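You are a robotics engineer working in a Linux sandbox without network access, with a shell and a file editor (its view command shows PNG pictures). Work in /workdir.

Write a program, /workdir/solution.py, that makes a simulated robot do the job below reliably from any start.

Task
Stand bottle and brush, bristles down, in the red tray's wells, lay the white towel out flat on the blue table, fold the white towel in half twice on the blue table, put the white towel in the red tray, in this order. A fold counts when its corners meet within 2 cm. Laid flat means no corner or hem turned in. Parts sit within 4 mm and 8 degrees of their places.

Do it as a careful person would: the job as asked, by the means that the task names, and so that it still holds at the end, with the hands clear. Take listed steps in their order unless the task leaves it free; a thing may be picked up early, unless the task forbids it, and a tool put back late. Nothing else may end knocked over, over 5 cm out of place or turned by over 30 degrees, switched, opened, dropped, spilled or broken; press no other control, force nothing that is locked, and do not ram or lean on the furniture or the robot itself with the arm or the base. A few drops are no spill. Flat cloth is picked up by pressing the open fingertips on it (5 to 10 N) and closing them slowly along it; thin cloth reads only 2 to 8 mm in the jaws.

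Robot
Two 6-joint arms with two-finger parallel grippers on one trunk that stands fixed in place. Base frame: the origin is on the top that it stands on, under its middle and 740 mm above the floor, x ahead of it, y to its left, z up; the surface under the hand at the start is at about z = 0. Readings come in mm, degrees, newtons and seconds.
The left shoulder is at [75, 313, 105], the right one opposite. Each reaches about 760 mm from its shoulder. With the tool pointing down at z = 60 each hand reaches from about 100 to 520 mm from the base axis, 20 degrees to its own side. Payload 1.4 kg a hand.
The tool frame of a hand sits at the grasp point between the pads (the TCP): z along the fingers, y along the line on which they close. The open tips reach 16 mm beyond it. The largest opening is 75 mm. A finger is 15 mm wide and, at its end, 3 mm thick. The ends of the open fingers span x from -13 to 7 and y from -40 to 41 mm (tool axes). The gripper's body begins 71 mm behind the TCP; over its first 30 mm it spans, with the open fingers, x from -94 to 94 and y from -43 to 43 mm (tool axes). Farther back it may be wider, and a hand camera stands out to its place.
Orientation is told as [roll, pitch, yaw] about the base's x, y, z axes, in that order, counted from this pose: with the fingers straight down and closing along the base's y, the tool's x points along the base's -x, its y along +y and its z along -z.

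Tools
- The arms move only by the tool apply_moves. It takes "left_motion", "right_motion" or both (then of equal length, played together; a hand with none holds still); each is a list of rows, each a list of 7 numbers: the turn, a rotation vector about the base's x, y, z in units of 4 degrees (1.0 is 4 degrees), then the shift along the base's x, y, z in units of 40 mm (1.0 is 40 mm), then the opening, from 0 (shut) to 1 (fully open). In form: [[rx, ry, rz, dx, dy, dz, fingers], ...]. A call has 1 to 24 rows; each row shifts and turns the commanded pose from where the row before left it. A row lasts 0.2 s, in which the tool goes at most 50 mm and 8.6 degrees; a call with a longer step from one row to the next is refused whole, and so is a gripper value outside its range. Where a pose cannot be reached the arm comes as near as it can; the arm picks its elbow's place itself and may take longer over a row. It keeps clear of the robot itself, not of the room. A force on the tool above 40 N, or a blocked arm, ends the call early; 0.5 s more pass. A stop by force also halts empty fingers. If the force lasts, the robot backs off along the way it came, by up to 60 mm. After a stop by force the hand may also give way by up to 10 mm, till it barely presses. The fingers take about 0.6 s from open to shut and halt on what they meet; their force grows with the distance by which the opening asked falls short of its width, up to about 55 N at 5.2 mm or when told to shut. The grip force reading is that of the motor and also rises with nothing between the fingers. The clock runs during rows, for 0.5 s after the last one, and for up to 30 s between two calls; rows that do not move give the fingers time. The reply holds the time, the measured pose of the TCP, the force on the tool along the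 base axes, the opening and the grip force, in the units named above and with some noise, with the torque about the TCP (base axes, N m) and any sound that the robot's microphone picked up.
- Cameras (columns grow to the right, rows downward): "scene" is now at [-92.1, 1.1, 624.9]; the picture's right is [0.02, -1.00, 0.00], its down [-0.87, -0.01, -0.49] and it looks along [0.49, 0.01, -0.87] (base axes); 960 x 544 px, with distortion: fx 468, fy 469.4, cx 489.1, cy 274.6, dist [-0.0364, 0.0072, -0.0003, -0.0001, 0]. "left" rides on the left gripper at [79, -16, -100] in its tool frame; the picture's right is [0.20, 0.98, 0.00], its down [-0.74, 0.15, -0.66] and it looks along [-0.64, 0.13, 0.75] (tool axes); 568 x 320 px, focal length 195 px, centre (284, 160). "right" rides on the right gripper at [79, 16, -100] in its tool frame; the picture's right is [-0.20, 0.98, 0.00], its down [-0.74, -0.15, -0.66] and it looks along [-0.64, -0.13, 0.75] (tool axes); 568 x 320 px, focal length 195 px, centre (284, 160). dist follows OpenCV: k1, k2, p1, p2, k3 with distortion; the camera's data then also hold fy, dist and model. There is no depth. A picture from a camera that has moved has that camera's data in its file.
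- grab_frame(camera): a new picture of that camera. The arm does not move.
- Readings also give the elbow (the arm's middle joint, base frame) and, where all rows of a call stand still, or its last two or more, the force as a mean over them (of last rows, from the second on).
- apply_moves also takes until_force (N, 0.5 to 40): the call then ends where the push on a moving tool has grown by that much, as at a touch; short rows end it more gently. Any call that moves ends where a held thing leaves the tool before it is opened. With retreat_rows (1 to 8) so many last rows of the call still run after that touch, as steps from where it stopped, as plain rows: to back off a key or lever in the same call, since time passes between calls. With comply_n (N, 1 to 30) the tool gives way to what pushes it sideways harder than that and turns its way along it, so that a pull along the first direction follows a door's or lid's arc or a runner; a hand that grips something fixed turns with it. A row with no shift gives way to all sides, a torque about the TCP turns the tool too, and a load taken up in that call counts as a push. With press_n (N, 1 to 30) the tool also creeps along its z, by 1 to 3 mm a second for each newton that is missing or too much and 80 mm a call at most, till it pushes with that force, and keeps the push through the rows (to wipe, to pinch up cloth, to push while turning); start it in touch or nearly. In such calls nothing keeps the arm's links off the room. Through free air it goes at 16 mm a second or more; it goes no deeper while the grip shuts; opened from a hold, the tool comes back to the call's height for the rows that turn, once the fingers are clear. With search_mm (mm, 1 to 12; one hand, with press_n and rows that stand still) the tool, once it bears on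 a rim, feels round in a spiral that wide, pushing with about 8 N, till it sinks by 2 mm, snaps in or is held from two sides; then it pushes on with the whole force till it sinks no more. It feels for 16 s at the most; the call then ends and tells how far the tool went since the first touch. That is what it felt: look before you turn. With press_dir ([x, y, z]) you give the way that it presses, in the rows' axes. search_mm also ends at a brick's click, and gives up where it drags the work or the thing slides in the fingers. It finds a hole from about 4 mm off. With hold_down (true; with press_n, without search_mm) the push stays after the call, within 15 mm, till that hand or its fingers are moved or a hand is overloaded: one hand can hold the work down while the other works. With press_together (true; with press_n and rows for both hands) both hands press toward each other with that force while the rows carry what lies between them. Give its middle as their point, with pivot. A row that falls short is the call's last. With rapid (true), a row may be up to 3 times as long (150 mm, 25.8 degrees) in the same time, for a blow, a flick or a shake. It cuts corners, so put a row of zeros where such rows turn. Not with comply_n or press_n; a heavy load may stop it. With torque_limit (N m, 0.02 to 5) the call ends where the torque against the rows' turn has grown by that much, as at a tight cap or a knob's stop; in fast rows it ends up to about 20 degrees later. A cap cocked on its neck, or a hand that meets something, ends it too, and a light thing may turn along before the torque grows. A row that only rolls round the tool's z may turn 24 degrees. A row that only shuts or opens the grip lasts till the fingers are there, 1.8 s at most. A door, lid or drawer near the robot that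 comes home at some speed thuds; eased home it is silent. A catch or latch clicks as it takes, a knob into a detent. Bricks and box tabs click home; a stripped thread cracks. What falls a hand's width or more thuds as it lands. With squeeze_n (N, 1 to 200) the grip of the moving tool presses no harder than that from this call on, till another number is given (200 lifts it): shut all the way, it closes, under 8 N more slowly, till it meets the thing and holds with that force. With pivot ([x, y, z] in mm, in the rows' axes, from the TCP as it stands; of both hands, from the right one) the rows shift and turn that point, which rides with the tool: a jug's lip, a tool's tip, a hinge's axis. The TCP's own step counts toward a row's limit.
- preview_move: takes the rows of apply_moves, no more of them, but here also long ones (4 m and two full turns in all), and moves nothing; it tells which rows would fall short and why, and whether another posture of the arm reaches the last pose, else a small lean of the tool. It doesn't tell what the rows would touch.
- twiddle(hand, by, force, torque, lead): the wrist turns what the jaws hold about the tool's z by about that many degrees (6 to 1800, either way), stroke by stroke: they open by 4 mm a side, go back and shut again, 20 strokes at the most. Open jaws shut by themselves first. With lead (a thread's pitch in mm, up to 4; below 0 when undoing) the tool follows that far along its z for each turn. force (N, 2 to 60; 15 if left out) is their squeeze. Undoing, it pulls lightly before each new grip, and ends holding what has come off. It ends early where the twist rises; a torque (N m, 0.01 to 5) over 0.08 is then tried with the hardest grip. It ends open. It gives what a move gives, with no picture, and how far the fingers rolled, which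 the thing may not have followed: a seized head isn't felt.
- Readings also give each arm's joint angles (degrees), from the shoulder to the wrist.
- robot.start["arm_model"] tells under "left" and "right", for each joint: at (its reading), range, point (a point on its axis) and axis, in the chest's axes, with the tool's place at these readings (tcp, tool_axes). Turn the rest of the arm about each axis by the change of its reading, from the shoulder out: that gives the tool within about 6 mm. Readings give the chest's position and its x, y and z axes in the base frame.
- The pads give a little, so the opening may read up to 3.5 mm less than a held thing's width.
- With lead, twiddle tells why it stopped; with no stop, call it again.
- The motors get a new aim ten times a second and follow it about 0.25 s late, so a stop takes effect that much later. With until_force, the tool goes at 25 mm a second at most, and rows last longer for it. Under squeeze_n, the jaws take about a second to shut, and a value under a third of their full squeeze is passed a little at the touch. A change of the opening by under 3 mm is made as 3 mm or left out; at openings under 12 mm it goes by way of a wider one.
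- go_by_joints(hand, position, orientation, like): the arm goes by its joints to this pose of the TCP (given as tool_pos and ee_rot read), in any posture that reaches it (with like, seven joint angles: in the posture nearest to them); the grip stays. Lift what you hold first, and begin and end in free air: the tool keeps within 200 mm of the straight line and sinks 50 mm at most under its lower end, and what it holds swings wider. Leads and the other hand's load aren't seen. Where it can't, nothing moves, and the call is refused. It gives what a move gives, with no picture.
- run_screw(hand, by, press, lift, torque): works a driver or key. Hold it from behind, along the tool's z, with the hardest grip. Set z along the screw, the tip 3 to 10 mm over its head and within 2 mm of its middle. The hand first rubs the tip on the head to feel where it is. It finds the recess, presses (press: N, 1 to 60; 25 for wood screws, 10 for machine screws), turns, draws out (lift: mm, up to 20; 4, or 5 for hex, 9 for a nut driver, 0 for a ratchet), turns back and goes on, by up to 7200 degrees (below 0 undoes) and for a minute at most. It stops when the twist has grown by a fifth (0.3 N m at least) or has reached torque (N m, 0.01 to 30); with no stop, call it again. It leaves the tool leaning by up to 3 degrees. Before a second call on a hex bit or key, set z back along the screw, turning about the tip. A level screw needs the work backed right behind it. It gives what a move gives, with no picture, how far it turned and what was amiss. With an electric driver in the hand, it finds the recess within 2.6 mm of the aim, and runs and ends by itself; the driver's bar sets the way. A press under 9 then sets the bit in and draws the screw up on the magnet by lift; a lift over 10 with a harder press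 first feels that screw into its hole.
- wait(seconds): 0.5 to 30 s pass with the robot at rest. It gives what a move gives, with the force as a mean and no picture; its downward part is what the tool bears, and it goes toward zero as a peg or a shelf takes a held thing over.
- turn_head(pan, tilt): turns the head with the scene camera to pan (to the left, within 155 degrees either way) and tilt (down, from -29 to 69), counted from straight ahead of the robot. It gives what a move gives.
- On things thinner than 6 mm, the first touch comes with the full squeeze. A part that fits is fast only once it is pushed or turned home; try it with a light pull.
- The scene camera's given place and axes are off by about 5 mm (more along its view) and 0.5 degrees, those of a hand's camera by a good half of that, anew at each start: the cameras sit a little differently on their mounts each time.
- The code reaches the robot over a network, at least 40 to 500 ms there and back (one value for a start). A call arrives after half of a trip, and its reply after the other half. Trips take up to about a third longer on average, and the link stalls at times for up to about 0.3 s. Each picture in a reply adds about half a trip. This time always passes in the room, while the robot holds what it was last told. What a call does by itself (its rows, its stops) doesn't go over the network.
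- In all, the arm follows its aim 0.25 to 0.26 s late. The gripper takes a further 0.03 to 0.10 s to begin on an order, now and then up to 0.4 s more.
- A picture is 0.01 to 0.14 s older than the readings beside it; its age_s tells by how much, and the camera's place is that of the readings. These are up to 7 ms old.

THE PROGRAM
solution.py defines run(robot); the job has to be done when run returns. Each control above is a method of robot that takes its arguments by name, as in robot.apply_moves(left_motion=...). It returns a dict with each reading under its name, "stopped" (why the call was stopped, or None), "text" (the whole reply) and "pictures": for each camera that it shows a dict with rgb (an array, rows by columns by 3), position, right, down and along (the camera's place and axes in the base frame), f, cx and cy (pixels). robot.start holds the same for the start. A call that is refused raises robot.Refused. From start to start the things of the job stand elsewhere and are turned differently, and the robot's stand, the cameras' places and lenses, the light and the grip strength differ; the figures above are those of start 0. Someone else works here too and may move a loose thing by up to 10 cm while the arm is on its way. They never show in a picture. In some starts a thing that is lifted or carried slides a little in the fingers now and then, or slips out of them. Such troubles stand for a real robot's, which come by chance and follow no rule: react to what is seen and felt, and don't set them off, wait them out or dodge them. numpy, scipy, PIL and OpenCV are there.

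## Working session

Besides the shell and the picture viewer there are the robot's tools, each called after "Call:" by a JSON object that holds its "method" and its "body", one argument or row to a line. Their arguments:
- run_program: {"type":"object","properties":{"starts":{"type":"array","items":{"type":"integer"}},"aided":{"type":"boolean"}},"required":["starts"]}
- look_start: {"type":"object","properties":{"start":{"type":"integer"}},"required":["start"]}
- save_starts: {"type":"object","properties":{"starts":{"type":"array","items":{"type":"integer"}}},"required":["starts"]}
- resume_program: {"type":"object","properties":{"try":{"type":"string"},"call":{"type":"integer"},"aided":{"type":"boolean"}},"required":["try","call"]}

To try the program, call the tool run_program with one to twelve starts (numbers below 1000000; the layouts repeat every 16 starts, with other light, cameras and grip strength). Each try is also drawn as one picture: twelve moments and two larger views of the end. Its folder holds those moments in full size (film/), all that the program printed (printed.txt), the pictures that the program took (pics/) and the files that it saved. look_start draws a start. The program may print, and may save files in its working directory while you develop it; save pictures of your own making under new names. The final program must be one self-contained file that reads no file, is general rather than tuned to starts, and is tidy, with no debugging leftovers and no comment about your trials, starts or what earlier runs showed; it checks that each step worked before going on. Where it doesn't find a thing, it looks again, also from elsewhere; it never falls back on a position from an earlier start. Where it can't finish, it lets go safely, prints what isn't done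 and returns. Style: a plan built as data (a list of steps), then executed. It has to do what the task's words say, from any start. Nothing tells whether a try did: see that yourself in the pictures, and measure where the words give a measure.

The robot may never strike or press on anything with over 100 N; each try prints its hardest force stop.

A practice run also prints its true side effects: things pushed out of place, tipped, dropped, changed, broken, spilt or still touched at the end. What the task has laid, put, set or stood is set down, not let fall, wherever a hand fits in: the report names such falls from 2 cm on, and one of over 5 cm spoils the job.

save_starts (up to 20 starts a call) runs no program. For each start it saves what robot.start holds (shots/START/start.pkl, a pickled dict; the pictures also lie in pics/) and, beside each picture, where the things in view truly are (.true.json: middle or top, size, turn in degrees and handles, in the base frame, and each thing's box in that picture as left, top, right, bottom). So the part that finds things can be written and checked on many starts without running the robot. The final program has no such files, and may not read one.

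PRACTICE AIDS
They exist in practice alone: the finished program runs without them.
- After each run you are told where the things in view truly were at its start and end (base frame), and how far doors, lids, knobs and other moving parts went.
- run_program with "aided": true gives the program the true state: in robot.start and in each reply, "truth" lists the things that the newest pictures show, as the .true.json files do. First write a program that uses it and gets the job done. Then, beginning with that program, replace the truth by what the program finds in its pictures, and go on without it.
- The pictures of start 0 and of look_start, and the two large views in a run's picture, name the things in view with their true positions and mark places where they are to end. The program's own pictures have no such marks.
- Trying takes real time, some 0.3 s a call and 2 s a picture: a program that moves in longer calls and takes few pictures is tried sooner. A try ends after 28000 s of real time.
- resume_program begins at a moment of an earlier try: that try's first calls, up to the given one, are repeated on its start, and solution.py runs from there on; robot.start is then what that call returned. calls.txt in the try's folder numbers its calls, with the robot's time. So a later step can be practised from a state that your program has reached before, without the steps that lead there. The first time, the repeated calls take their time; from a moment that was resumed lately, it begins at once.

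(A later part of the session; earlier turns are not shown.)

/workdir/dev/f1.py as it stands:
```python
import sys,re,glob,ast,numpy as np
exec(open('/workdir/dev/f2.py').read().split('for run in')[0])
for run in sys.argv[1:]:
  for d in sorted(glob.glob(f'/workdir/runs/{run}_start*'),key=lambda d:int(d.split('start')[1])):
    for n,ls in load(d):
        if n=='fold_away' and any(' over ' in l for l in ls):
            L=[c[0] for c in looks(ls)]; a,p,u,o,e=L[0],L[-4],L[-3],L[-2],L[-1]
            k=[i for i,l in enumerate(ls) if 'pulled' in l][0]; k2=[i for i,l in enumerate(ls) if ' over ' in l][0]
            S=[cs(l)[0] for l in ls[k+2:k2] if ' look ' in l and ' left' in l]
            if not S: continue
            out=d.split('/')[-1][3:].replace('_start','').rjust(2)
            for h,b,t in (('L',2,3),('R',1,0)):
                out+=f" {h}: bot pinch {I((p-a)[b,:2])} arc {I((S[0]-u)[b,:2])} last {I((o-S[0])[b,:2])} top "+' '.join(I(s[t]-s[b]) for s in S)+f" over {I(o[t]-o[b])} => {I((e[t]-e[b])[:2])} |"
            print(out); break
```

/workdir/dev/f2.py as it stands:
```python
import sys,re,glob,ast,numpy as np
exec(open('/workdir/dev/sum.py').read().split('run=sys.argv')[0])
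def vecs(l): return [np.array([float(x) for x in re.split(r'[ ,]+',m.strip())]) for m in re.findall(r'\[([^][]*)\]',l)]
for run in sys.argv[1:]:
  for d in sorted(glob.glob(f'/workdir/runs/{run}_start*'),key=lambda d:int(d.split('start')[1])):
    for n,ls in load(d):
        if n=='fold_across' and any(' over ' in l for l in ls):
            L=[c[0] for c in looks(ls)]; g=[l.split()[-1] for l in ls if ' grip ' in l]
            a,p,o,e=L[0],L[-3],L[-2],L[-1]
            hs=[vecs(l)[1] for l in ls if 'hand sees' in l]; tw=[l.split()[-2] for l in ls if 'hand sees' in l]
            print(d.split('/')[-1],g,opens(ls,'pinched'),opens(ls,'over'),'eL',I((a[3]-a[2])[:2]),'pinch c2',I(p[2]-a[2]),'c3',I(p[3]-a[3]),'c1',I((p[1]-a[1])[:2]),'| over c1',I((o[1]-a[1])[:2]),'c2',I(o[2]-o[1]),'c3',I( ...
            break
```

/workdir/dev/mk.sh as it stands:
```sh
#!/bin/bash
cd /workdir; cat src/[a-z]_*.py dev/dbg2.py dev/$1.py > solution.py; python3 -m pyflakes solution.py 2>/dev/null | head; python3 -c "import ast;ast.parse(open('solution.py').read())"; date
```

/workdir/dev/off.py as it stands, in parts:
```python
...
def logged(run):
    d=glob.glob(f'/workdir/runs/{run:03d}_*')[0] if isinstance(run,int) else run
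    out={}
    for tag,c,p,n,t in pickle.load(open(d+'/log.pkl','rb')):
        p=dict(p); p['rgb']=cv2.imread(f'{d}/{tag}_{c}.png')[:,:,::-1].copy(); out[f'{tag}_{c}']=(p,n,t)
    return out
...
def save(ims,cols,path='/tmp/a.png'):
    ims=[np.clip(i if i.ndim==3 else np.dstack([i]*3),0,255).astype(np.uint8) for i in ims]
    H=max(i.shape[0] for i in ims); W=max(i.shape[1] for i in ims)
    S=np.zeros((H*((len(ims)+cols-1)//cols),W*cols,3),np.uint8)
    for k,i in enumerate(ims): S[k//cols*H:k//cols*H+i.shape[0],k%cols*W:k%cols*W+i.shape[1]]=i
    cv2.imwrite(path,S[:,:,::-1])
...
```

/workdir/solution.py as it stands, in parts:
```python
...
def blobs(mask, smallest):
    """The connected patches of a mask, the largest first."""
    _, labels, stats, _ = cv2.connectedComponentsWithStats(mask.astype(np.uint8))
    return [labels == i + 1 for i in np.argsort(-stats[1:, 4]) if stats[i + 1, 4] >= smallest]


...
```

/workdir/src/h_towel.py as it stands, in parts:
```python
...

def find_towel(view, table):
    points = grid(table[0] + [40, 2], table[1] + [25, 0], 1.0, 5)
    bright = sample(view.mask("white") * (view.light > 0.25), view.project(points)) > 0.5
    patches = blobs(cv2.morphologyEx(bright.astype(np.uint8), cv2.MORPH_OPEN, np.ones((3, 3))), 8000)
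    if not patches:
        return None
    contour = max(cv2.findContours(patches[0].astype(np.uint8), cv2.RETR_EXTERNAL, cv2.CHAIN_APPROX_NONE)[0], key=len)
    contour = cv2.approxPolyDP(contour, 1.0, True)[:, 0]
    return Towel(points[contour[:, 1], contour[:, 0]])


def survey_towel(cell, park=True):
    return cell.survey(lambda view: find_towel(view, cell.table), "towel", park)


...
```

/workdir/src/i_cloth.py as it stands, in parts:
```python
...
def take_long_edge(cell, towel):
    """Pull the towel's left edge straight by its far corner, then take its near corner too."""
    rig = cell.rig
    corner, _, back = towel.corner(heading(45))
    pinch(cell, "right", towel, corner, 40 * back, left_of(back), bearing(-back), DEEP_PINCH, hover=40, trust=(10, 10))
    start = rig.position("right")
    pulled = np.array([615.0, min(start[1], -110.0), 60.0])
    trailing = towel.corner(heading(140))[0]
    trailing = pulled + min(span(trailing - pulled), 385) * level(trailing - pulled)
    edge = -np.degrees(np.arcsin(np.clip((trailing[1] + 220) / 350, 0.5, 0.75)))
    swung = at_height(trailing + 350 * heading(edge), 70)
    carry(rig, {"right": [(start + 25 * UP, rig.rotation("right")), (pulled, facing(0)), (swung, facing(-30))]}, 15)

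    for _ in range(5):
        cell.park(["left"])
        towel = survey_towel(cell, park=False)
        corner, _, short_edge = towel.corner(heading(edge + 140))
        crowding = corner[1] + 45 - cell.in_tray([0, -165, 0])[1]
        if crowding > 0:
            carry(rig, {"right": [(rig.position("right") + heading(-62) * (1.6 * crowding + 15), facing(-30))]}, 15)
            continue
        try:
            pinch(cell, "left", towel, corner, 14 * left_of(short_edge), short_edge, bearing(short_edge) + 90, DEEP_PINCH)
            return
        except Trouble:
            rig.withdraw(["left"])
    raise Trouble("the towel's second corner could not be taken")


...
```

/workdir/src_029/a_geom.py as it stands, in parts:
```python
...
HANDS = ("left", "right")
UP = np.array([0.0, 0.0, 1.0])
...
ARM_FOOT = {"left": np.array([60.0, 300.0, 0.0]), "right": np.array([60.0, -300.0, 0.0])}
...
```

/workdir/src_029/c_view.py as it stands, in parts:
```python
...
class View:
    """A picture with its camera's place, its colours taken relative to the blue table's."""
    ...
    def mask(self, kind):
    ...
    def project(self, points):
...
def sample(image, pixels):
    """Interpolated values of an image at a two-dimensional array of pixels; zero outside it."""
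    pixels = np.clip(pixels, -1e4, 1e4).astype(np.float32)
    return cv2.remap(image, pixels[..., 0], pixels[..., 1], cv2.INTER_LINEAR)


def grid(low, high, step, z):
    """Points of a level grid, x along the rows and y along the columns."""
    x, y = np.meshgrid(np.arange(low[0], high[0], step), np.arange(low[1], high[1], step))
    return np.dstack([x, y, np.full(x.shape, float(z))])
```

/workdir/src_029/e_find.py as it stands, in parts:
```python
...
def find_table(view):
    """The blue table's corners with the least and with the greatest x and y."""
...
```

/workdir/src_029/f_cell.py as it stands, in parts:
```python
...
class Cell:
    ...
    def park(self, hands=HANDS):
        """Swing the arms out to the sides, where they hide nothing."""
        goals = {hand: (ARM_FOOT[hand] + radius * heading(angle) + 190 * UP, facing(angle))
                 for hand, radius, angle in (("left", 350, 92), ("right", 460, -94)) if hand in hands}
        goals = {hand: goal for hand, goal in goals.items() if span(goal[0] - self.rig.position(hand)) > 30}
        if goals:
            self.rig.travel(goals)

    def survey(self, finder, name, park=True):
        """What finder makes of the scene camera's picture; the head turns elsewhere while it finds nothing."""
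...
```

View /tmp/a.png

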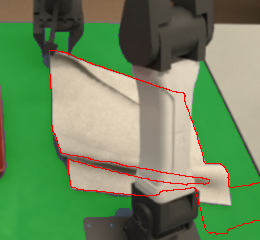

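```bash
cd /workdir && python3 - <<'E'
p='src/h_towel.py'; s=open(p).read()
s=s.replace('''def find_towel(view, table):
    points = grid(table[0] + [40, 2], table[1] + [25, 0], 1.0, 5)
    bright = sample(view.mask("white") * (view.light > 0.25), view.project(points)) > 0.5
''','''def find_towel(view, table, arms=()):
    """The largest white patch on the table; arms are points along the upper arms, which are white too."""
    white = view.mask("white") * (view.light > 0.25)
    for point in arms:
        radius = 36 * view.focal[0] / max((point - view.origin) @ view.axes[2], 100)
        cv2.circle(white, tuple(int(pixel) for pixel in view.project(point)), int(radius), 0, -1)
    points = grid(table[0] + [40, 2], table[1] + [25, 0], 1.0, 5)
    bright = sample(white, view.project(points)) > 0.5
''')
s=s.replace('''def survey_towel(cell, park=True):
    return cell.survey(lambda view: find_towel(view, cell.table), "towel", park)
''','''def survey_towel(cell, hands=HANDS):
    """The towel as it is seen with these hands parked."""
    cell.park(hands)
    arms = [point for hand in hands for point in np.linspace(ARM_FOOT[hand] + 105 * UP, cell.rig.now[hand + "_elbow"], 20)]
    return cell.survey(lambda view: find_towel(view, cell.table, arms), "towel", park=False)
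''')
open(p,'w').write(s)
p='src/i_cloth.py'; s=open(p).read()
s=s.replace('''        cell.park(["left"])
        towel = survey_towel(cell, park=False)
''','''        towel = survey_towel(cell, ["left"])
''')
open(p,'w').write(s)
E
grep -n 'survey(' src/*.py | head; cat > /tmp/v.py <<'E'
exec(open('dev/off.py').read())
ims=[]
for st in (7,8,14):
    d=f'/workdir/runs/029_start{st}'; LG=logged(d); ls=open(d+'/notes.txt').read().split('\n'); k=[i for i,l in enumerate(ls) if 'still there' in l][0]
    p,n,t=LG[ls[k-2].split()[2]+'_scene']; v0=View(p)
    arms = [point for hand in HANDS for point in np.linspace(ARM_FOOT[hand] + 105 * UP, n[hand + "_elbow"], 20)]
    tw=find_towel(v0,find_table(v0),arms); print(tw.area/420/295)
    im=v0.rgb.copy()
    for q in v0.project(tw.outline).astype(int): im[q[1],q[0]]=(255,0,0)
    for point in arms[::4]: cv2.circle(im, tuple(int(pixel) for pixel in v0.project(point)), int(36*v0.focal[0]/max((point-v0.origin)@v0.axes[2],100)), (0,255,0), 1)
    ims.append(im[200:540,460:960])
save(ims,3)
E
python3 /tmp/v.py; bash dev/mk.sh p4
```

```text
src/f_cell.py:27:    def survey(self, finder, name, park=True):
src/g_parts.py:203:    found, view = cell.survey(locate, name)
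src/g_parts.py:220:    return cell.survey(lambda view: standing_in_well(cell, view, PARTS[name]), "tray")
src/h_towel.py:70:    return cell.survey(lambda view: find_towel(view, cell.table, arms), "towel", park=False)
0.5505491793403995
0.6455352250160686
0.6503149274594963
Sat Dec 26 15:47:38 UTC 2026
```

View /tmp/a.png

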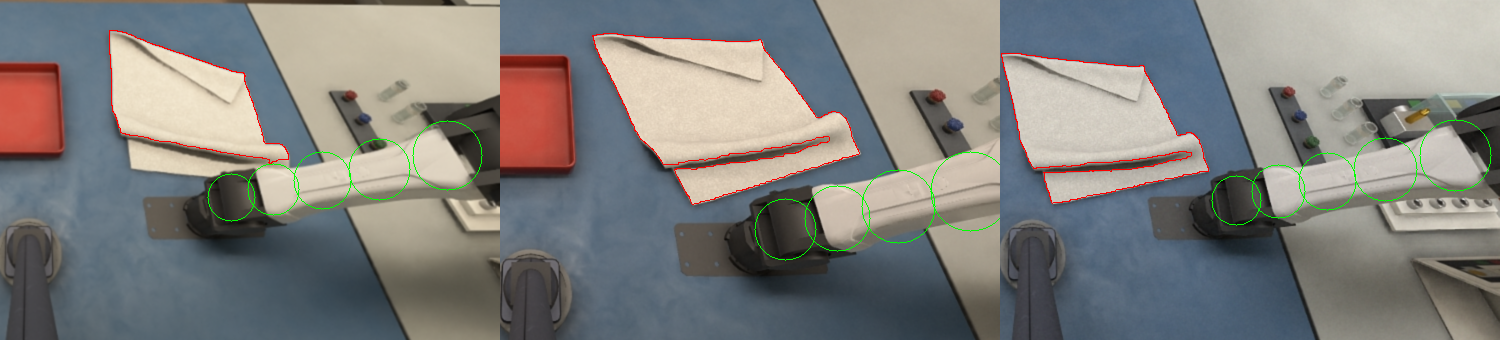

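```bash
cd /workdir && python3 - <<'E'
p='src/h_towel.py'; s=open(p).read()
s=s.replace("radius = 36 *","radius = 42 *")
s=s.replace('''    bright = sample(white, view.project(points)) > 0.5
    patches = blobs(cv2.morphologyEx(bright.astype(np.uint8), cv2.MORPH_OPEN, np.ones((3, 3))), 8000)
''','''    bright = cv2.morphologyEx((sample(white, view.project(points)) > 0.5).astype(np.uint8), cv2.MORPH_OPEN, np.ones((5, 5)))
    padded = cv2.morphologyEx(np.pad(bright, 20), cv2.MORPH_CLOSE, cv2.getStructuringElement(cv2.MORPH_ELLIPSE, (17, 17)))
    patches = blobs(padded[20:-20, 20:-20], 8000)
''')
open(p,'w').write(s)
E
python3 /tmp/v.py; cat > dev/p4.py <<'E'
E
bash dev/mk.sh p4; python3 -m pyflakes solution.py | head
```

```text
0.6153828664156935
0.6721538422274274
0.6825279525227046
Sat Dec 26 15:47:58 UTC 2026
python3.13: No module named pyflakes
```

Call:
{"method": "run_program", "body": {
  "starts": [7,8,9,11,15,0,2,3,5,10],
  "aided": true
}}

```text
start 7: the program ran to its end; ended at 399 s after 256 calls; force stops 1, the hardest at 40 N; side effects: none; picture: runs/030_start7/film.png
truly, at the start (base frame, mm): green spotter bottle middle [450.0, 3.0, 62.0], turned 151.0 degrees; tamping brush middle [516.0, 230.0, 53.0], turned -33.0 degrees; white towel middle [265.0, -324.0, 9.0], its own corners [[280.0, -415.0, 9.0], [468.0, -189.0, 18.0], [146.0, -188.0, 3.0], [112.0, -476.0, 3.0]], 67% lying open; blue table top [265.0, -90.0, 0.0], turned -90.0 degrees; red tray top [265.0, 68.0, 4.0], turned 90.0 degrees; red tray middle [265.0, 100.0, 18.0], turned 90.0 degrees; red carpet disc middle [291.0, -670.0, 24.0], turned 90.0 degrees; blue carpet disc middle [237.0, -670.0, 24.0], turned 90.0 degrees; disc stand middle [210.0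, -670.0, 9.0], turned 90.0 degrees; green carpet disc middle [183.0, -670.0, 24.0], turned 90.0 degrees
truly, at the end (base frame, mm): green spotter bottle middle [220.0, 231.0, 66.0], turned 110.0 degrees; tamping brush middle [310.0, 231.0, 57.0], turned -89.0 degrees; white towel middle [258.0, 65.0, 17.0], its own corners [[347.0, -20.0, 12.0], [344.0, -25.0, 7.0], [349.0, -1.0, 23.0], [337.0, -28.0, 17.0]], 27% lying open; blue table top [265.0, -90.0, 0.0], turned -90.0 degrees; red tray top [265.0, 68.0, 4.0], turned 90.0 degrees; clear press plate middle [75.0, 730.0, 20.0], turned 90.0 degrees; white extractor lid middle [65.0, -845.0, 21.0], turned 90.0 degrees; collecting vial middle [144.0, -765.0, 28.0], turned 90.0 degrees; yellow carpet disc middle [129.0, -670.0, 24.0], turned 90.0 degrees; plate board middle [165.0, 730.0, 9.0], turned 90.0 degrees; collecting vial middle [196.0, -765.0, 28.0], turned 90.0 degrees; green carpet disc middle [183.0, -670.0, 24.0], turned 90.0 degrees; leaflet middle [-109.0, -970.0, 133.0], turned 90.0 degrees; clear press plate middle [255.0, 730.0, 20.0], turned 90.0 degrees; collecting vial middle [248.0, -765.0, 28.0], turned 90.0 degrees; disc stand middle [210.0, -670.0, 9.0], turned 90.0 degrees

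start 8: the program ran to its end; ended at 397 s after 229 calls; force stops 0; side effects: none; picture: runs/030_start8/film.png
truly, at the start (base frame, mm): green spotter bottle middle [464.0, 70.0, 62.0], turned -161.0 degrees; tamping brush middle [482.0, 248.0, 53.0], turned 1.0 degrees; white towel middle [281.0, -312.0, 9.0], its own corners [[329.0, -391.0, 9.0], [418.0, -111.0, 18.0], [119.0, -232.0, 3.0], [197.0, -511.0, 3.0]], 66% lying open; blue table top [265.0, -90.0, 0.0], turned -90.0 degrees; red tray top [265.0, 68.0, 4.0], turned 90.0 degrees; red tray middle [265.0, 100.0, 18.0], turned 90.0 degrees; red carpet disc middle [291.0, -670.0, 24.0], turned 90.0 degrees; blue carpet disc middle [237.0, -670.0, 24.0], turned 90.0 degrees; disc stand middle [210.0, -670.0, 9.0], turned 90.0 degrees; green carpet disc middle [183.0, -670.0, 24.0], turned 90.0 degrees
truly, at the end (base frame, mm): green spotter bottle middle [221.0, 231.0, 66.0], turned -120.0 degrees; tamping brush middle [311.0, 231.0, 57.0], turned 90.0 degrees; white towel middle [249.0, 74.0, 17.0], its own corners [[335.0, -26.0, 14.0], [321.0, -25.0, 7.0], [332.0, -4.0, 28.0], [323.0, -19.0, 19.0]], 27% lying open; blue table top [265.0, -90.0, 0.0], turned -90.0 degrees; red tray top [265.0, 68.0, 4.0], turned 90.0 degrees; clear press plate middle [75.0, 730.0, 20.0], turned 90.0 degrees; collecting vial middle [144.0, -765.0, 28.0], turned 90.0 degrees; white extractor lid middle [65.0, -845.0, 21.0], turned 90.0 degrees; yellow carpet disc middle [129.0, -670.0, 24.0], turned 90.0 degrees; collecting vial middle [196.0, -765.0, 28.0], turned 90.0 degrees; plate board middle [165.0, 730.0, 9.0], turned 90.0 degrees; green carpet disc middle [183.0, -670.0, 24.0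], turned 90.0 degrees; disc stand middle [210.0, -670.0, 9.0], turned 90.0 degrees; collecting vial middle [248.0, -765.0, 28.0], turned 90.0 degrees; leaflet middle [-109.0, -970.0, 133.0], turned 90.0 degrees; blue carpet disc middle [237.0, -670.0, 24.0], turned 90.0 degrees

start 9: the program ran to its end; ended at 352 s after 245 calls; force stops 0; side effects: none; picture: runs/030_start9/film.png
truly, at the start (base frame, mm): green spotter bottle middle [423.0, 122.0, 62.0], turned -107.0 degrees; tamping brush middle [537.0, 190.0, 53.0], turned 138.0 degrees; white towel middle [300.0, -242.0, 9.0], its own corners [[330.0, -330.0, 9.0], [477.0, -75.0, 18.0], [160.0, -129.0, 3.0], [175.0, -418.0, 3.0]], 66% lying open; blue table top [265.0, 10.0, 0.0], turned -90.0 degrees; red tray top [265.0, 168.0, 4.0], turned 90.0 degrees; red tray middle [265.0, 200.0, 18.0], turned 90.0 degrees; red carpet disc middle [291.0, -570.0, 24.0], turned 90.0 degrees; blue carpet disc middle [237.0, -570.0, 24.0], turned 90.0 degrees; disc stand middle [210.0, -570.0, 9.0], turned 90.0 degrees; green carpet disc middle [183.0, -570.0, 24.0], turned 90.0 degrees; collecting vial middle [300.0, -665.0, 28.0], turned 90.0 degrees; yellow carpet disc middle [129.0, -570.0, 24.0], turned 90.0 degrees; collecting vial middle [248.0, -665.0, 28.0], turned 90.0 degrees; collecting vial middle [196.0, -665.0, 28.0], turned 90.0 degrees
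truly, at the end (base frame, mm): green spotter bottle middle [221.0, 331.0, 66.0], turned -125.0 degrees; tamping brush middle [311.0, 331.0, 57.0], turned 90.0 degrees; white towel middle [268.0, 163.0, 17.0], its own corners [[339.0, 55.0, 12.0], [329.0, 57.0, 7.0], [344.0, 73.0, 25.0], [340.0, 67.0, 18.0]], 27% lying open; blue table top [265.0, 10.0, 0.0], turned -90.0 degrees; red tray top [265.0, 167.0, 4.0], turned 90.0 degrees; white extractor lid middle [65.0, -745.0, 21.0], turned 90.0 degrees; collecting vial middle [144.0, -665.0, 28.0], turned 90.0 degrees; leaflet middle [-109.0, -870.0, 133.0], turned 90.0 degrees; collecting vial middle [196.0, -665.0, 28.0], turned 90.0 degrees; clear press plate middle [75.0, 830.0, 20.0], turned 90.0 degrees; yellow carpet disc middle [129.0, -570.0, 24.0], turned 90.0 degrees; residue extractor middle [222.0, -860.0, 46.0], turned 90.0 degrees; collecting vial middle [248.0, -665.0, 28.0], turned 90.0 degrees; green carpet disc middle [183.0, -570.0, 24.0], turned 90.0 degrees; plate board middle [165.0, 830.0, 9.0], turned 90.0 degrees; disc stand middle [210.0, -570.0, 9.0], turned 90.0 degrees

start 11: the program ran to its end; ended at 682 s after 365 calls; force stops 0; side effects: none; picture: runs/030_start11/film.png
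truly, at the start (base frame, mm): green spotter bottle middle [423.0, 241.0, 62.0], turned -60.0 degrees; tamping brush middle [512.0, 304.0, 53.0], turned 76.0 degrees; white towel middle [294.0, -281.0, 9.0], its own corners [[349.0, -356.0, 9.0], [411.0, -68.0, 18.0], [125.0, -217.0, 3.0], [230.0, -487.0, 3.0]], 67% lying open; blue table top [265.0, -40.0, 0.0], turned -90.0 degrees; red tray top [265.0, 118.0, 4.0], turned 90.0 degrees; red tray middle [265.0, 150.0, 18.0], turned 90.0 degrees; red carpet disc middle [291.0, -620.0, 24.0], turned 90.0 degrees; blue carpet disc middle [237.0, -620.0, 24.0], turned 90.0 degrees; disc stand middle [210.0, -620.0, 9.0], turned 90.0 degrees; green carpet disc middle [183.0, -620.0, 24.0], turned 90.0 degrees; yellow carpet disc middle [129.0, -620.0, 24.0], turned 90.0 degrees; collecting vial middle [300.0, -715.0, 28.0], turned 90.0 degrees
truly, at the end (base frame, mm): green spotter bottle middle [221.0, 281.0, 66.0], turned -23.0 degrees; tamping brush middle [310.0, 281.0, 57.0], turned 90.0 degrees; white towel middle [266.0, 125.0, 16.0], its own corners [[338.0, 19.0, 13.0], [339.0, 20.0, 7.0], [334.0, 40.0, 25.0], [343.0, 27.0, 17.0]], 26% lying open; blue table top [265.0, -40.0, 0.0], turned -90.0 degrees; red tray top [265.0, 118.0, 4.0], turned 90.0 degrees; white extractor lid middle [65.0, -795.0, 21.0], turned 90.0 degrees; collecting vial middle [144.0, -715.0, 28.0], turned 90.0 degrees; leaflet middle [-109.0, -920.0, 133.0], turned 90.0 degrees; yellow carpet disc middle [129.0, -620.0, 24.0], turned 90.0 degrees; collecting vial middle [196.0, -715.0, 28.0], turned 90.0 degrees; plate board middle [165.0, 780.0, 9.0], turned 90.0 degrees; green carpet disc middle [183.0, -620.0, 24.0], turned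 90.0 degrees; collecting vial middle [248.0, -715.0, 28.0], turned 90.0 degrees; clear press plate middle [255.0, 780.0, 20.0], turned 90.0 degrees; residue extractor middle [222.0, -910.0, 46.0], turned 90.0 degrees; disc stand middle [210.0, -620.0, 9.0], turned 90.0 degrees
check failed: lay the towel out flat
check failed: lay the towel out flat
check failed: lay the towel out flat
check failed: lay the towel out flat
check failed: lay the towel out flat

start 15: the program ran to its end; ended at 374 s after 258 calls; force stops 0; side effects: none; picture: runs/030_start15/film.png
truly, at the start (base frame, mm): green spotter bottle middle [537.0, 229.0, 62.0], turned -44.0 degrees; tamping brush middle [499.0, 307.0, 53.0], turned 177.0 degrees; white towel middle [246.0, -147.0, 9.0], its own corners [[295.0, -226.0, 9.0], [380.0, 56.0, 18.0], [83.0, -69.0, 3.0], [165.0, -348.0, 3.0]], 67% lying open; blue table top [265.0, 110.0, 0.0], turned -90.0 degrees; red tray top [265.0, 268.0, 4.0], turned 90.0 degrees; red tray middle [265.0, 300.0, 18.0], turned 90.0 degrees; red carpet disc middle [291.0, -470.0, 24.0], turned 90.0 degrees; disc stand middle [210.0, -470.0, 9.0], turned 90.0 degrees; green carpet disc middle [183.0, -470.0, 24.0], turned 90.0 degrees; collecting vial middle [300.0, -565.0, 28.0], turned 90.0 degrees; collecting vial middle [248.0, -565.0, 28.0], turned 90.0 degrees; yellow carpet disc middle [129.0, -470.0, 24.0], turned 90.0 degrees; collecting vial middle [196.0, -565.0, 28.0], turned 90.0 degrees; collecting vial middle [144.0, -565.0, 28.0], turned 90.0 degrees
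truly, at the end (base frame, mm): green spotter bottle middle [221.0, 431.0, 66.0], turned -57.0 degrees; tamping brush middle [309.0, 431.0, 57.0], turned -90.0 degrees; white towel middle [261.0, 265.0, 16.0], its own corners [[343.0, 160.0, 16.0], [345.0, 164.0, 7.0], [330.0, 181.0, 24.0], [326.0, 173.0, 19.0]], 28% lying open; blue table top [265.0, 110.0, 0.0], turned -90.0 degrees; red tray top [265.0, 268.0, 4.0], turned 90.0 degrees; leaflet middle [-109.0, -770.0, 133.0], turned 90.0 degrees; white extractor lid middle [65.0, -645.0, 21.0], turned 90.0 degrees; residue extractor middle [222.0, -760.0, 46.0], turned 90.0 degrees; collecting vial middle [144.0, -565.0, 28.0], turned 90.0 degrees; collecting vial middle [196.0, -565.0, 28.0], turned 90.0 degrees; collecting vial middle [248.0, -565.0, 28.0], turned 90.0 degrees; yellow carpet disc middle [129.0, -470.0, 24.0], turned 90.0 degrees; green carpet disc middle [183.0, -470.0, 24.0], turned 90.0 degrees; collecting vial middle [300.0, -565.0, 28.0], turned 90.0 degrees; disc stand middle [210.0, -470.0, 9.0], turned 90.0 degrees; blue carpet disc middle [237.0, -470.0, 24.0], turned 90.0 degrees
check failed: lay the towel out flat

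start 0: the program ran to its end; ended at 494 s after 282 calls; force stops 0; side effects: none; picture: runs/030_start0/film.png
truly, at the start (base frame, mm): green spotter bottle middle [471.0, 396.0, 62.0], turned 180.0 degrees; tamping brush middle [511.0, 201.0, 53.0], turned -144.0 degrees; white towel middle [343.0, -215.0, 9.0], its own corners [[350.0, -307.0, 9.0], [555.0, -96.0, 18.0], [234.0, -71.0, 3.0], [179.0, -355.0, 3.0]], 67% lying open; blue table top [265.0, 10.0, 0.0], turned -90.0 degrees; red tray top [265.0, 168.0, 4.0], turned 90.0 degrees; red tray middle [265.0, 200.0, 18.0], turned 90.0 degrees; red carpet disc middle [291.0, -570.0, 24.0], turned 90.0 degrees; blue carpet disc middle [237.0, -570.0, 24.0], turned 90.0 degrees; clear press plate middle [255.0, 830.0, 20.0], turned 90.0 degrees; disc stand middle [210.0, -570.0, 9.0], turned 90.0 degrees; clear press plate middle [165.0, 830.0, 20.0], turned 90.0 degrees; green carpet disc middle [183.0, -570.0, 24.0], turned 90.0 degrees; plate board middle [165.0, 830.0, 9.0], turned 90.0 degrees; collecting vial middle [300.0, -665.0, 28.0], turned 90.0 degrees; yellow carpet disc middle [129.0, -570.0, 24.0], turned 90.0 degrees; collecting vial middle [248.0, -665.0, 28.0], turned 90.0 degrees
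truly, at the end (base frame, mm): green spotter bottle middle [221.0, 331.0, 66.0], turned -148.0 degrees; tamping brush middle [311.0, 331.0, 57.0], turned -90.0 degrees; white towel middle [262.0, 165.0, 17.0], its own corners [[344.0, 72.0, 7.0], [335.0, 63.0, 14.0], [359.0, 86.0, 9.0], [345.0, 84.0, 30.0]], 27% lying open; blue table top [265.0, 10.0, 0.0], turned -90.0 degrees; red tray top [265.0, 168.0, 4.0], turned 90.0 degrees; white extractor lid middle [65.0, -745.0, 21.0], turned 90.0 degrees; leaflet middle [-109.0, -870.0, 133.0], turned 90.0 degrees; collecting vial middle [144.0, -665.0, 28.0], turned 90.0 degrees; collecting vial middle [196.0, -665.0, 28.0], turned 90.0 degrees; residue extractor middle [222.0, -860.0, 46.0], turned 90.0 degrees; yellow carpet disc middle [129.0, -570.0, 24.0], turned 90.0 degrees; collecting vial middle [248.0, -665.0, 28.0], turned 90.0 degrees; green carpet disc middle [183.0, -570.0, 24.0], turned 90.0 degrees; disc stand middle [210.0, -570.0, 9.0], turned 90.0 degrees; blue carpet disc middle [237.0, -570.0, 24.0], turned 90.0 degrees; collecting vial middle [300.0, -665.0, 28.0], turned 90.0 degrees
check failed: lay the towel out flat
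check failed: lay the towel out flat

start 2: the program ran to its end; ended at 419 s after 246 calls; force stops 0; side effects: none; picture: runs/030_start2/film.png
truly, at the start (base frame, mm): green spotter bottle middle [456.0, 115.0, 62.0], turned 118.0 degrees; tamping brush middle [476.0, 297.0, 53.0], turned 25.0 degrees; white towel middle [354.0, -200.0, 9.0], its own corners [[397.0, -282.0, 9.0], [503.0, -8.0, 18.0], [198.0, -110.0, 3.0], [258.0, -394.0, 3.0]], 67% lying open; blue table top [265.0, 10.0, 0.0], turned -90.0 degrees; red tray top [265.0, 168.0, 4.0], turned 90.0 degrees; red tray middle [265.0, 200.0, 18.0], turned 90.0 degrees; red carpet disc middle [291.0, -570.0, 24.0], turned 90.0 degrees; blue carpet disc middle [237.0, -570.0, 24.0], turned 90.0 degrees; disc stand middle [210.0, -570.0, 9.0], turned 90.0 degrees; green carpet disc middle [183.0, -570.0, 24.0], turned 90.0 degrees; collecting vial middle [300.0, -665.0, 28.0], turned 90.0 degrees; yellow carpet disc middle [129.0, -570.0, 24.0], turned 90.0 degrees; collecting vial middle [248.0, -665.0, 28.0], turned 90.0 degrees; collecting vial middle [196.0, -665.0, 28.0], turned 90.0 degrees
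truly, at the end (base frame, mm): green spotter bottle middle [219.0, 331.0, 66.0], turned 99.0 degrees; tamping brush middle [310.0, 331.0, 57.0], turned 90.0 degrees; white towel middle [269.0, 185.0, 17.0], its own corners [[344.0, 82.0, 8.0], [328.0, 75.0, 7.0], [336.0, 89.0, 24.0], [327.0, 74.0, 17.0]], 28% lying open; blue table top [265.0, 10.0, 0.0], turned -90.0 degrees; red tray top [265.0, 168.0, 4.0], turned 90.0 degrees; white extractor lid middle [65.0, -745.0, 21.0], turned 90.0 degrees; collecting vial middle [144.0, -665.0, 28.0], turned 90.0 degrees; leaflet middle [-109.0, -870.0, 133.0], turned 90.0 degrees; collecting vial middle [196.0, -665.0, 28.0], turned 90.0 degrees; clear press plate middle [75.0, 830.0, 20.0], turned 90.0 degrees; yellow carpet disc middle [129.0, -570.0, 24.0], turned 90.0 degrees; residue extractor middle [222.0, -860.0, 46.0], turned 90.0 degrees; collecting vial middle [248.0, -665.0, 28.0], turned 90.0 degrees; green carpet disc middle [183.0, -570.0, 24.0], turned 90.0 degrees; plate board middle [165.0, 830.0, 9.0], turned 90.0 degrees; disc stand middle [210.0, -570.0, 9.0], turned 90.0 degrees

start 3: the program ran to its end; ended at 470 s after 297 calls; force stops 1, the hardest at 40 N; side effects: none; picture: runs/030_start3/film.png
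truly, at the start (base frame, mm): green spotter bottle middle [426.0, 75.0, 62.0], turned -162.0 degrees; tamping brush middle [414.0, 279.0, 53.0], turned -138.0 degrees; white towel middle [285.0, -236.0, 9.0], its own corners [[341.0, -310.0, 9.0], [401.0, -22.0, 18.0], [116.0, -173.0, 3.0], [222.0, -443.0, 3.0]], 67% lying open; blue table top [265.0, 10.0, 0.0], turned -90.0 degrees; red tray top [265.0, 168.0, 4.0], turned 90.0 degrees; red tray middle [265.0, 200.0, 18.0], turned 90.0 degrees; red carpet disc middle [291.0, -570.0, 24.0], turned 90.0 degrees; blue carpet disc middle [237.0, -570.0, 24.0], turned 90.0 degrees; disc stand middle [210.0, -570.0, 9.0], turned 90.0 degrees; green carpet disc middle [183.0, -570.0, 24.0], turned 90.0 degrees; collecting vial middle [300.0, -665.0, 28.0], turned 90.0 degrees; yellow carpet disc middle [129.0, -570.0, 24.0], turned 90.0 degrees; collecting vial middle [248.0, -665.0, 28.0], turned 90.0 degrees; collecting vial middle [196.0, -665.0, 28.0], turned 90.0 degrees
truly, at the end (base frame, mm): green spotter bottle middle [220.0, 331.0, 66.0], turned -180.0 degrees; tamping brush middle [311.0, 332.0, 57.0], turned -90.0 degrees; white towel middle [256.0, 182.0, 16.0], its own corners [[334.0, 86.0, 13.0], [336.0, 89.0, 7.0], [333.0, 89.0, 25.0], [333.0, 89.0, 18.0]], 27% lying open; blue table top [265.0, 10.0, 0.0], turned -90.0 degrees; red tray top [265.0, 168.0, 4.0], turned 90.0 degrees; white extractor lid middle [65.0, -745.0, 21.0], turned 90.0 degrees; leaflet middle [-109.0, -870.0, 133.0], turned 90.0 degrees; collecting vial middle [196.0, -665.0, 28.0], turned 90.0 degrees; yellow carpet disc middle [129.0, -570.0, 24.0], turned 90.0 degrees; clear press plate middle [75.0, 830.0, 20.0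], turned 90.0 degrees; residue extractor middle [222.0, -860.0, 46.0], turned 90.0 degrees; collecting vial middle [248.0, -665.0, 28.0], turned 90.0 degrees; green carpet disc middle [183.0, -570.0, 24.0], turned 90.0 degrees; plate board middle [165.0, 830.0, 9.0], turned 90.0 degrees; disc stand middle [210.0, -570.0, 9.0], turned 90.0 degrees; blue carpet disc middle [237.0, -570.0, 24.0], turned 90.0 degrees

start 5: the program ran to its end; ended at 396 s after 262 calls; force stops 0; side effects: none; picture: runs/030_start5/film.png
truly, at the start (base frame, mm): green spotter bottle middle [493.0, -15.0, 62.0], turned -85.0 degrees; tamping brush middle [527.0, 221.0, 53.0], turned -32.0 degrees; white towel middle [319.0, -284.0, 9.0], its own corners [[321.0, -377.0, 9.0], [538.0, -178.0, 18.0], [219.0, -135.0, 3.0], [147.0, -416.0, 3.0]], 67% lying open; blue table top [265.0, -40.0, 0.0], turned -90.0 degrees; red tray top [265.0, 118.0, 4.0], turned 90.0 degrees; red tray middle [265.0, 150.0, 18.0], turned 90.0 degrees; red carpet disc middle [291.0, -620.0, 24.0], turned 90.0 degrees; blue carpet disc middle [237.0, -620.0, 24.0], turned 90.0 degrees; disc stand middle [210.0, -620.0, 9.0], turned 90.0 degrees; green carpet disc middle [183.0, -620.0, 24.0], turned 90.0 degrees; yellow carpet disc middle [129.0, -620.0, 24.0], turned 90.0 degrees; collecting vial middle [300.0, -715.0, 28.0], turned 90.0 degrees
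truly, at the end (base frame, mm): green spotter bottle middle [220.0, 281.0, 66.0], turned -110.0 degrees; tamping brush middle [310.0, 281.0, 57.0], turned -90.0 degrees; white towel middle [257.0, 124.0, 17.0], its own corners [[321.0, 11.0, 13.0], [325.0, 15.0, 7.0], [327.0, 34.0, 29.0], [318.0, 24.0, 19.0]], 27% lying open; blue table top [265.0, -40.0, 0.0], turned -90.0 degrees; red tray top [265.0, 117.0, 4.0], turned 90.0 degrees; white extractor lid middle [65.0, -795.0, 21.0], turned 90.0 degrees; collecting vial middle [144.0, -715.0, 28.0], turned 90.0 degrees; clear press plate middle [75.0, 780.0, 20.0], turned 90.0 degrees; leaflet middle [-109.0, -920.0, 133.0], turned 90.0 degrees; yellow carpet disc middle [129.0, -620.0, 24.0], turned 90.0 degrees; collecting vial middle [196.0, -715.0, 28.0], turned 90.0 degrees; plate board middle [165.0, 780.0, 9.0], turned 90.0 degrees; green carpet disc middle [183.0, -620.0, 24.0], turned 90.0 degrees; collecting vial middle [248.0, -715.0, 28.0], turned 90.0 degrees; residue extractor middle [222.0, -910.0, 46.0], turned 90.0 degrees; disc stand middle [210.0, -620.0, 9.0], turned 90.0 degrees
check failed: lay the towel out flat

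start 10: the program ran to its end; ended at 371 s after 235 calls; force stops 0; side effects: none; picture: runs/030_start10/film.png
truly, at the start (base frame, mm): green spotter bottle middle [436.0, 232.0, 62.0], turned 79.0 degrees; tamping brush middle [416.0, 381.0, 53.0], turned 150.0 degrees; white towel middle [277.0, -216.0, 9.0], its own corners [[331.0, -292.0, 9.0], [397.0, -5.0, 18.0], [109.0, -149.0, 3.0], [209.0, -421.0, 3.0]], 67% lying open; blue table top [265.0, 10.0, 0.0], turned -90.0 degrees; red tray top [265.0, 168.0, 4.0], turned 90.0 degrees; red tray middle [265.0, 200.0, 18.0], turned 90.0 degrees; red carpet disc middle [291.0, -570.0, 24.0], turned 90.0 degrees; blue carpet disc middle [237.0, -570.0, 24.0], turned 90.0 degrees; clear press plate middle [255.0, 830.0, 20.0], turned 90.0 degrees; disc stand middle [210.0, -570.0, 9.0], turned 90.0 degrees; clear press plate middle [165.0, 830.0, 20.0], turned 90.0 degrees; plate board middle [165.0, 830.0, 9.0], turned 90.0 degrees; green carpet disc middle [183.0, -570.0, 24.0], turned 90.0 degrees; clear press plate middle [75.0, 830.0, 20.0], turned 90.0 degrees; collecting vial middle [300.0, -665.0, 28.0], turned 90.0 degrees; yellow carpet disc middle [129.0, -570.0, 24.0], turned 90.0 degrees
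truly, at the end (base frame, mm): green spotter bottle middle [221.0, 331.0, 66.0], turned 45.0 degrees; tamping brush middle [310.0, 331.0, 57.0], turned 90.0 degrees; white towel middle [259.0, 155.0, 17.0], its own corners [[327.0, 52.0, 13.0], [330.0, 51.0, 7.0], [331.0, 66.0, 28.0], [326.0, 47.0, 18.0]], 27% lying open; blue table top [265.0, 10.0, 0.0], turned -90.0 degrees; red tray top [265.0, 168.0, 4.0], turned 90.0 degrees; white extractor lid middle [65.0, -745.0, 21.0], turned 90.0 degrees; collecting vial middle [144.0, -665.0, 28.0], turned 90.0 degrees; leaflet middle [-109.0, -870.0, 133.0], turned 90.0 degrees; collecting vial middle [196.0, -665.0, 28.0], turned 90.0 degrees; clear press plate middle [75.0, 830.0, 20.0], turned 90.0 degrees; yellow carpet disc middle [129.0, -570.0, 24.0], turned 90.0 degrees; residue extractor middle [222.0, -860.0, 46.0], turned 90.0 degrees; collecting vial middle [248.0, -665.0, 28.0], turned 90.0 degrees; green carpet disc middle [183.0, -570.0, 24.0], turned 90.0 degrees; plate board middle [165.0, 830.0, 9.0], turned 90.0 degrees; disc stand middle [210.0, -570.0, 9.0], turned 90.0 degrees
fold the towel in half again: the towel is not where it was
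```

```bash
cd /workdir && cat dev/mk.sh; python3 dev/sum.py 030 flat; echo; python3 dev/f1.py 030; echo; python3 dev/sum.py 030 f2 | cut -c1-200; grep -h ' sag ' runs/030*/notes.txt | tr '\n' ' '; grep -h -B2 CUT runs/030*/notes.txt | cut -c1-220
```

```text
#!/bin/bash
cd /workdir; cat src/[a-z]_*.py dev/dbg2.py dev/$1.py > solution.py; python3 -m pyflakes solution.py 2>/dev/null | head; python3 -c "import ast;ast.parse(open('solution.py').read())"; date
  0 lay 2.4/2.4 open0.95 F top23 nr221,-438 nl266,-23| smo  open0.98 F top22 nr190,-438 nl218,-21| lay 3.7/2.4 open1.0 T top7 nr515,-431 nl550,-18| 
  2 lay 2.4/2.5 open0.99 T top8 nr212,-451 nl190,-30| 
  3 lay 6.4/3.7 open1.0 T top9 nr228,-419 nl247,2| 
  5 lay 4.7/2.3 open1.0 T top8 nr215,-506 nl172,-89| smo  open1.0 T top8 nr219,-491 nl228,-70| 
  7 lay 3.6/2.4 open1.0 T top9 nr215,-562 nl215,-146| 
  8 lay 4.3/2.4 open1.0 T top7 nr206,-520 nl223,-99| 
  9 lay 2.6/2.4 open1.0 T top12 nr213,-446 nl202,-24| 
 10 lay 4.3/5.9 open0.99 T top11 nr248,-439 nl226,-17| 
 11 lay 4.3/2.4 open0.86 F top30 nr209,-448 nl256,-31| smo  open0.88 F top30 nr183,-488 nl185,-68| lay 2.5/1.0 open0.93 F top27 nr500,-494 nl512,-80| smo  open0.94 F top19 nr470,-499 nl478,-82| lay 3.9/2.0 open0.98 F top11 nr249,-500 nl243,-81| smo  open1.0 T top8 nr207,-492 nl215,-71| 
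 15 lay 4.1/2.4 open0.96 F top13 nr254,-305 nl262,103| smo  open1.0 T top8 nr222,-334 nl224,87| 

 0 L: bot pinch 18,-5 arc 218,-22 last 49,-14 top 62,-12,-53 24,4,-28 over 19,0,-21 => -24,17 | R: bot pinch 10,8 arc 235,-18 last 40,-29 top 46,-25,-48 24,-2,-34 over 21,0,-24 => 11,3 |
 2 L: bot pinch -2,4 arc -1,0 last 6,-2 top -54,-13,42 -26,-1,24 over -22,0,16 => -8,-4 | R: bot pinch -6,-6 arc 1,0 last 2,0 top -50,5,53 -17,4,33 over -11,3,27 => 20,12 |
 3 L: bot pinch -2,2 arc -8,2 last 6,-1 top -80,-4,36 -27,-4,24 over -16,-8,13 => 0,-13 | R: bot pinch -5,-3 arc -1,2 last 0,0 top -61,10,46 -21,-2,33 over -12,0,15 => -4,-1 |
 5 L: bot pinch 0,0 arc -3,0 last 2,0 top -67,0,40 -28,-2,26 over -21,1,19 => -5,-5 | R: bot pinch -4,-3 arc -1,0 last 3,1 top -48,2,42 -22,-5,24 over -15,-5,14 => -5,-4 |
 7 L: bot pinch -20,9 arc -1,0 last 6,7 top -65,-14,39 -24,-14,23 over -24,3,29 => -8,1 | R: bot pinch -2,5 arc 1,0 last 8,8 top -53,7,42 -15,6,22 over -12,-2,12 => 3,2 |
 8 L: bot pinch -2,3 arc -7,1 last 2,1 top -71,5,32 -20,-5,27 over -20,5,25 => 1,-8 | R: bot pinch -19,-5 arc 3,0 last 3,0 top -39,10,47 -20,-2,20 over -14,1,17 => 8,-1 |
 9 L: bot pinch -2,3 arc -5,1 last 4,0 top -60,4,42 -23,-2,28 over -18,1,15 => -1,-8 | R: bot pinch -18,-6 arc 1,0 last 3,-1 top -40,10,43 -18,0,25 over -12,-1,15 => 6,-1 |
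10 L: bot pinch -5,5 arc -4,0 last 2,0 top -61,-14,45 -19,-9,26 over -13,-10,19 => 2,-11 | R: bot pinch -2,0 arc -1,1 last 1,0 top -68,4,46 -20,-2,30 over -10,-3,23 => -3,0 |
11 L: bot pinch -36,12 arc -1,0 last 0,9 top -43,-16,20 -12,-21,11 over -17,-10,15 => 6,-6 | R: bot pinch -5,7 arc 1,0 last 7,8 top -45,2,43 -23,-7,32 over -15,-7,16 => -3,-5 |
15 L: bot pinch -4,0 arc 0,0 last 1,0 top -45,-9,43 -20,-8,27 over -13,-7,17 => 0,-8 | R: bot pinch -10,0 arc 0,0 last -1,0 top -46,0,43 -17,-3,29 over -9,-1,14 => 2,-1 |

  0 D L(-25,14) R(11,6) c2 343,-31 c1 319,-444| g70 F2 o4.4 c0(10,5) c2(23,10) c3(2,9) S25| ST o6.8 c0(9,9) c2(24,23) c3(10,21) S33 c1 335,63,14| check failed: lay the towel out flat; check failed: la
  2 D L(-9,-4) R(20,10) c2 343,-32 c1 322,-451| g70 F2 o4.3 c0(19,9) c2(3,15) c3(0,-3) S22| ST o8.6 c0(16,7) c2(8,14) c3(-1,-1) S19 c1 328,75,7| 
  3 D L(-1,-13) R(-6,-1) c2 351,-18 c1 337,-439| g70 F2 o5.6 c0(-4,-1) c2(-14,2) c3(-9,-2) S14| ST o8.8 c0(-2,-3) c2(-3,0) c3(-3,0) S4 c1 336,89,7| 
  5 D L(-6,-5) R(-6,-4) c2 344,-69 c1 333,-487| g70 F2 o5.1 c0(-4,-4) c2(-5,18) c3(-9,6) S22| ST o8.6 c0(-4,-4) c2(2,19) c3(-7,9) S24 c1 325,15,7| check failed: lay the towel out flat
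  7 D L(-9,1) R(1,2) c2 343,-128 c1 325,-546| g70 F2 o3.6 c0(3,3) c2(1,18) c3(-16,-4) S28| ST o8.8 c0(3,5) c2(5,24) c3(-7,-3) S30 c1 344,-25,7| 
  8 D L(1,-8) R(8,-1) c2 337,-120 c1 323,-541| g70 F2 o4.3 c0(10,-1) c2(8,21) c3(3,8) S22| ST o8.4 c0(14,-1) c2(11,21) c3(2,6) S24 c1 321,-25,7| 
  9 D L(-1,-7) R(7,-2) c2 342,-26 c1 327,-442| g70 F2 o4.6 c0(9,-2) c2(11,14) c3(8,6) S18| ST o8.6 c0(10,-2) c2(15,16) c3(11,10) S22 c1 329,57,7| 
 10 D L(2,-10) R(-3,0) c2 335,-19 c1 333,-440| g70 F2 o4.3 c0(-3,-2) c2(-11,10) c3(-9,-11) S21| ST o6.9 c0(-3,1) c2(1,15) c3(-4,-4) S20 c1 330,51,7| fold the towel in half again: the towel is not wher
 11 D L(5,-7) R(-3,-4) c2 324,-68 c1 327,-486| g70 F2 o4.0 c0(-2,-5) c2(-9,16) c3(-3,2) S22| ST o7.7 c0(-1,-1) c2(-5,20) c3(4,7) S21 c1 339,20,7| check failed: lay the towel out flat; check failed: la
 15 D L(-1,-8) R(-1,-2) c2 336,80 c1 326,-340| g70 F2 o3.8 c0(0,-2) c2(-17,20) c3(-20,13) S28| ST o8.1 c0(-2,-4) c2(-15,17) c3(-19,9) S25 c1 345,164,7| check failed: lay the towel out flat
 328.6 sag 6.455602370649142  515.3 sag 17.098387572638437  258.6 sag 7.2254138229586715  247.8 sag 16.55693836005417  234.2 sag 13.206363466376807  436.5 still there 0.0
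 442.6 under L [292.2, -233.4, 56.9] [-65.9, -1.4, -0.2] F[-0.9, 9.0, 6.3] o54.1 g0.1 
 445.8 CUT L [282.2, -239.0, 46.4] [-65.5, -1.1, -1.1] F[0.5, 0.7, 0.8] o25.9 g0.4 stopped in row 1 (left hand): the force on the tool passed i
 447.9 CUT L [283.0, -238.9, 46.7] [-65.7, -1.2, -1.0] F[1.7, -2.3, -0.3] o13.9 g6.2 stopped in row 1 (left hand): the held thing left the tool; 
--
 362.7 still there 0.0
 368.3 under L [298.6, -333.2, 43.5] [-65.8, -1.8, -7.2] F[-2.7, 10.4, 4.4] o53.6 g0.0 
 371.4 CUT L [284.8, -338.7, 33.3] [-65.2, -1.6, -8.1] F[-0.6, 0.7, -0.1] o26.4 g0.1 stopped in row 1 (left hand): the force on the tool passed i
```

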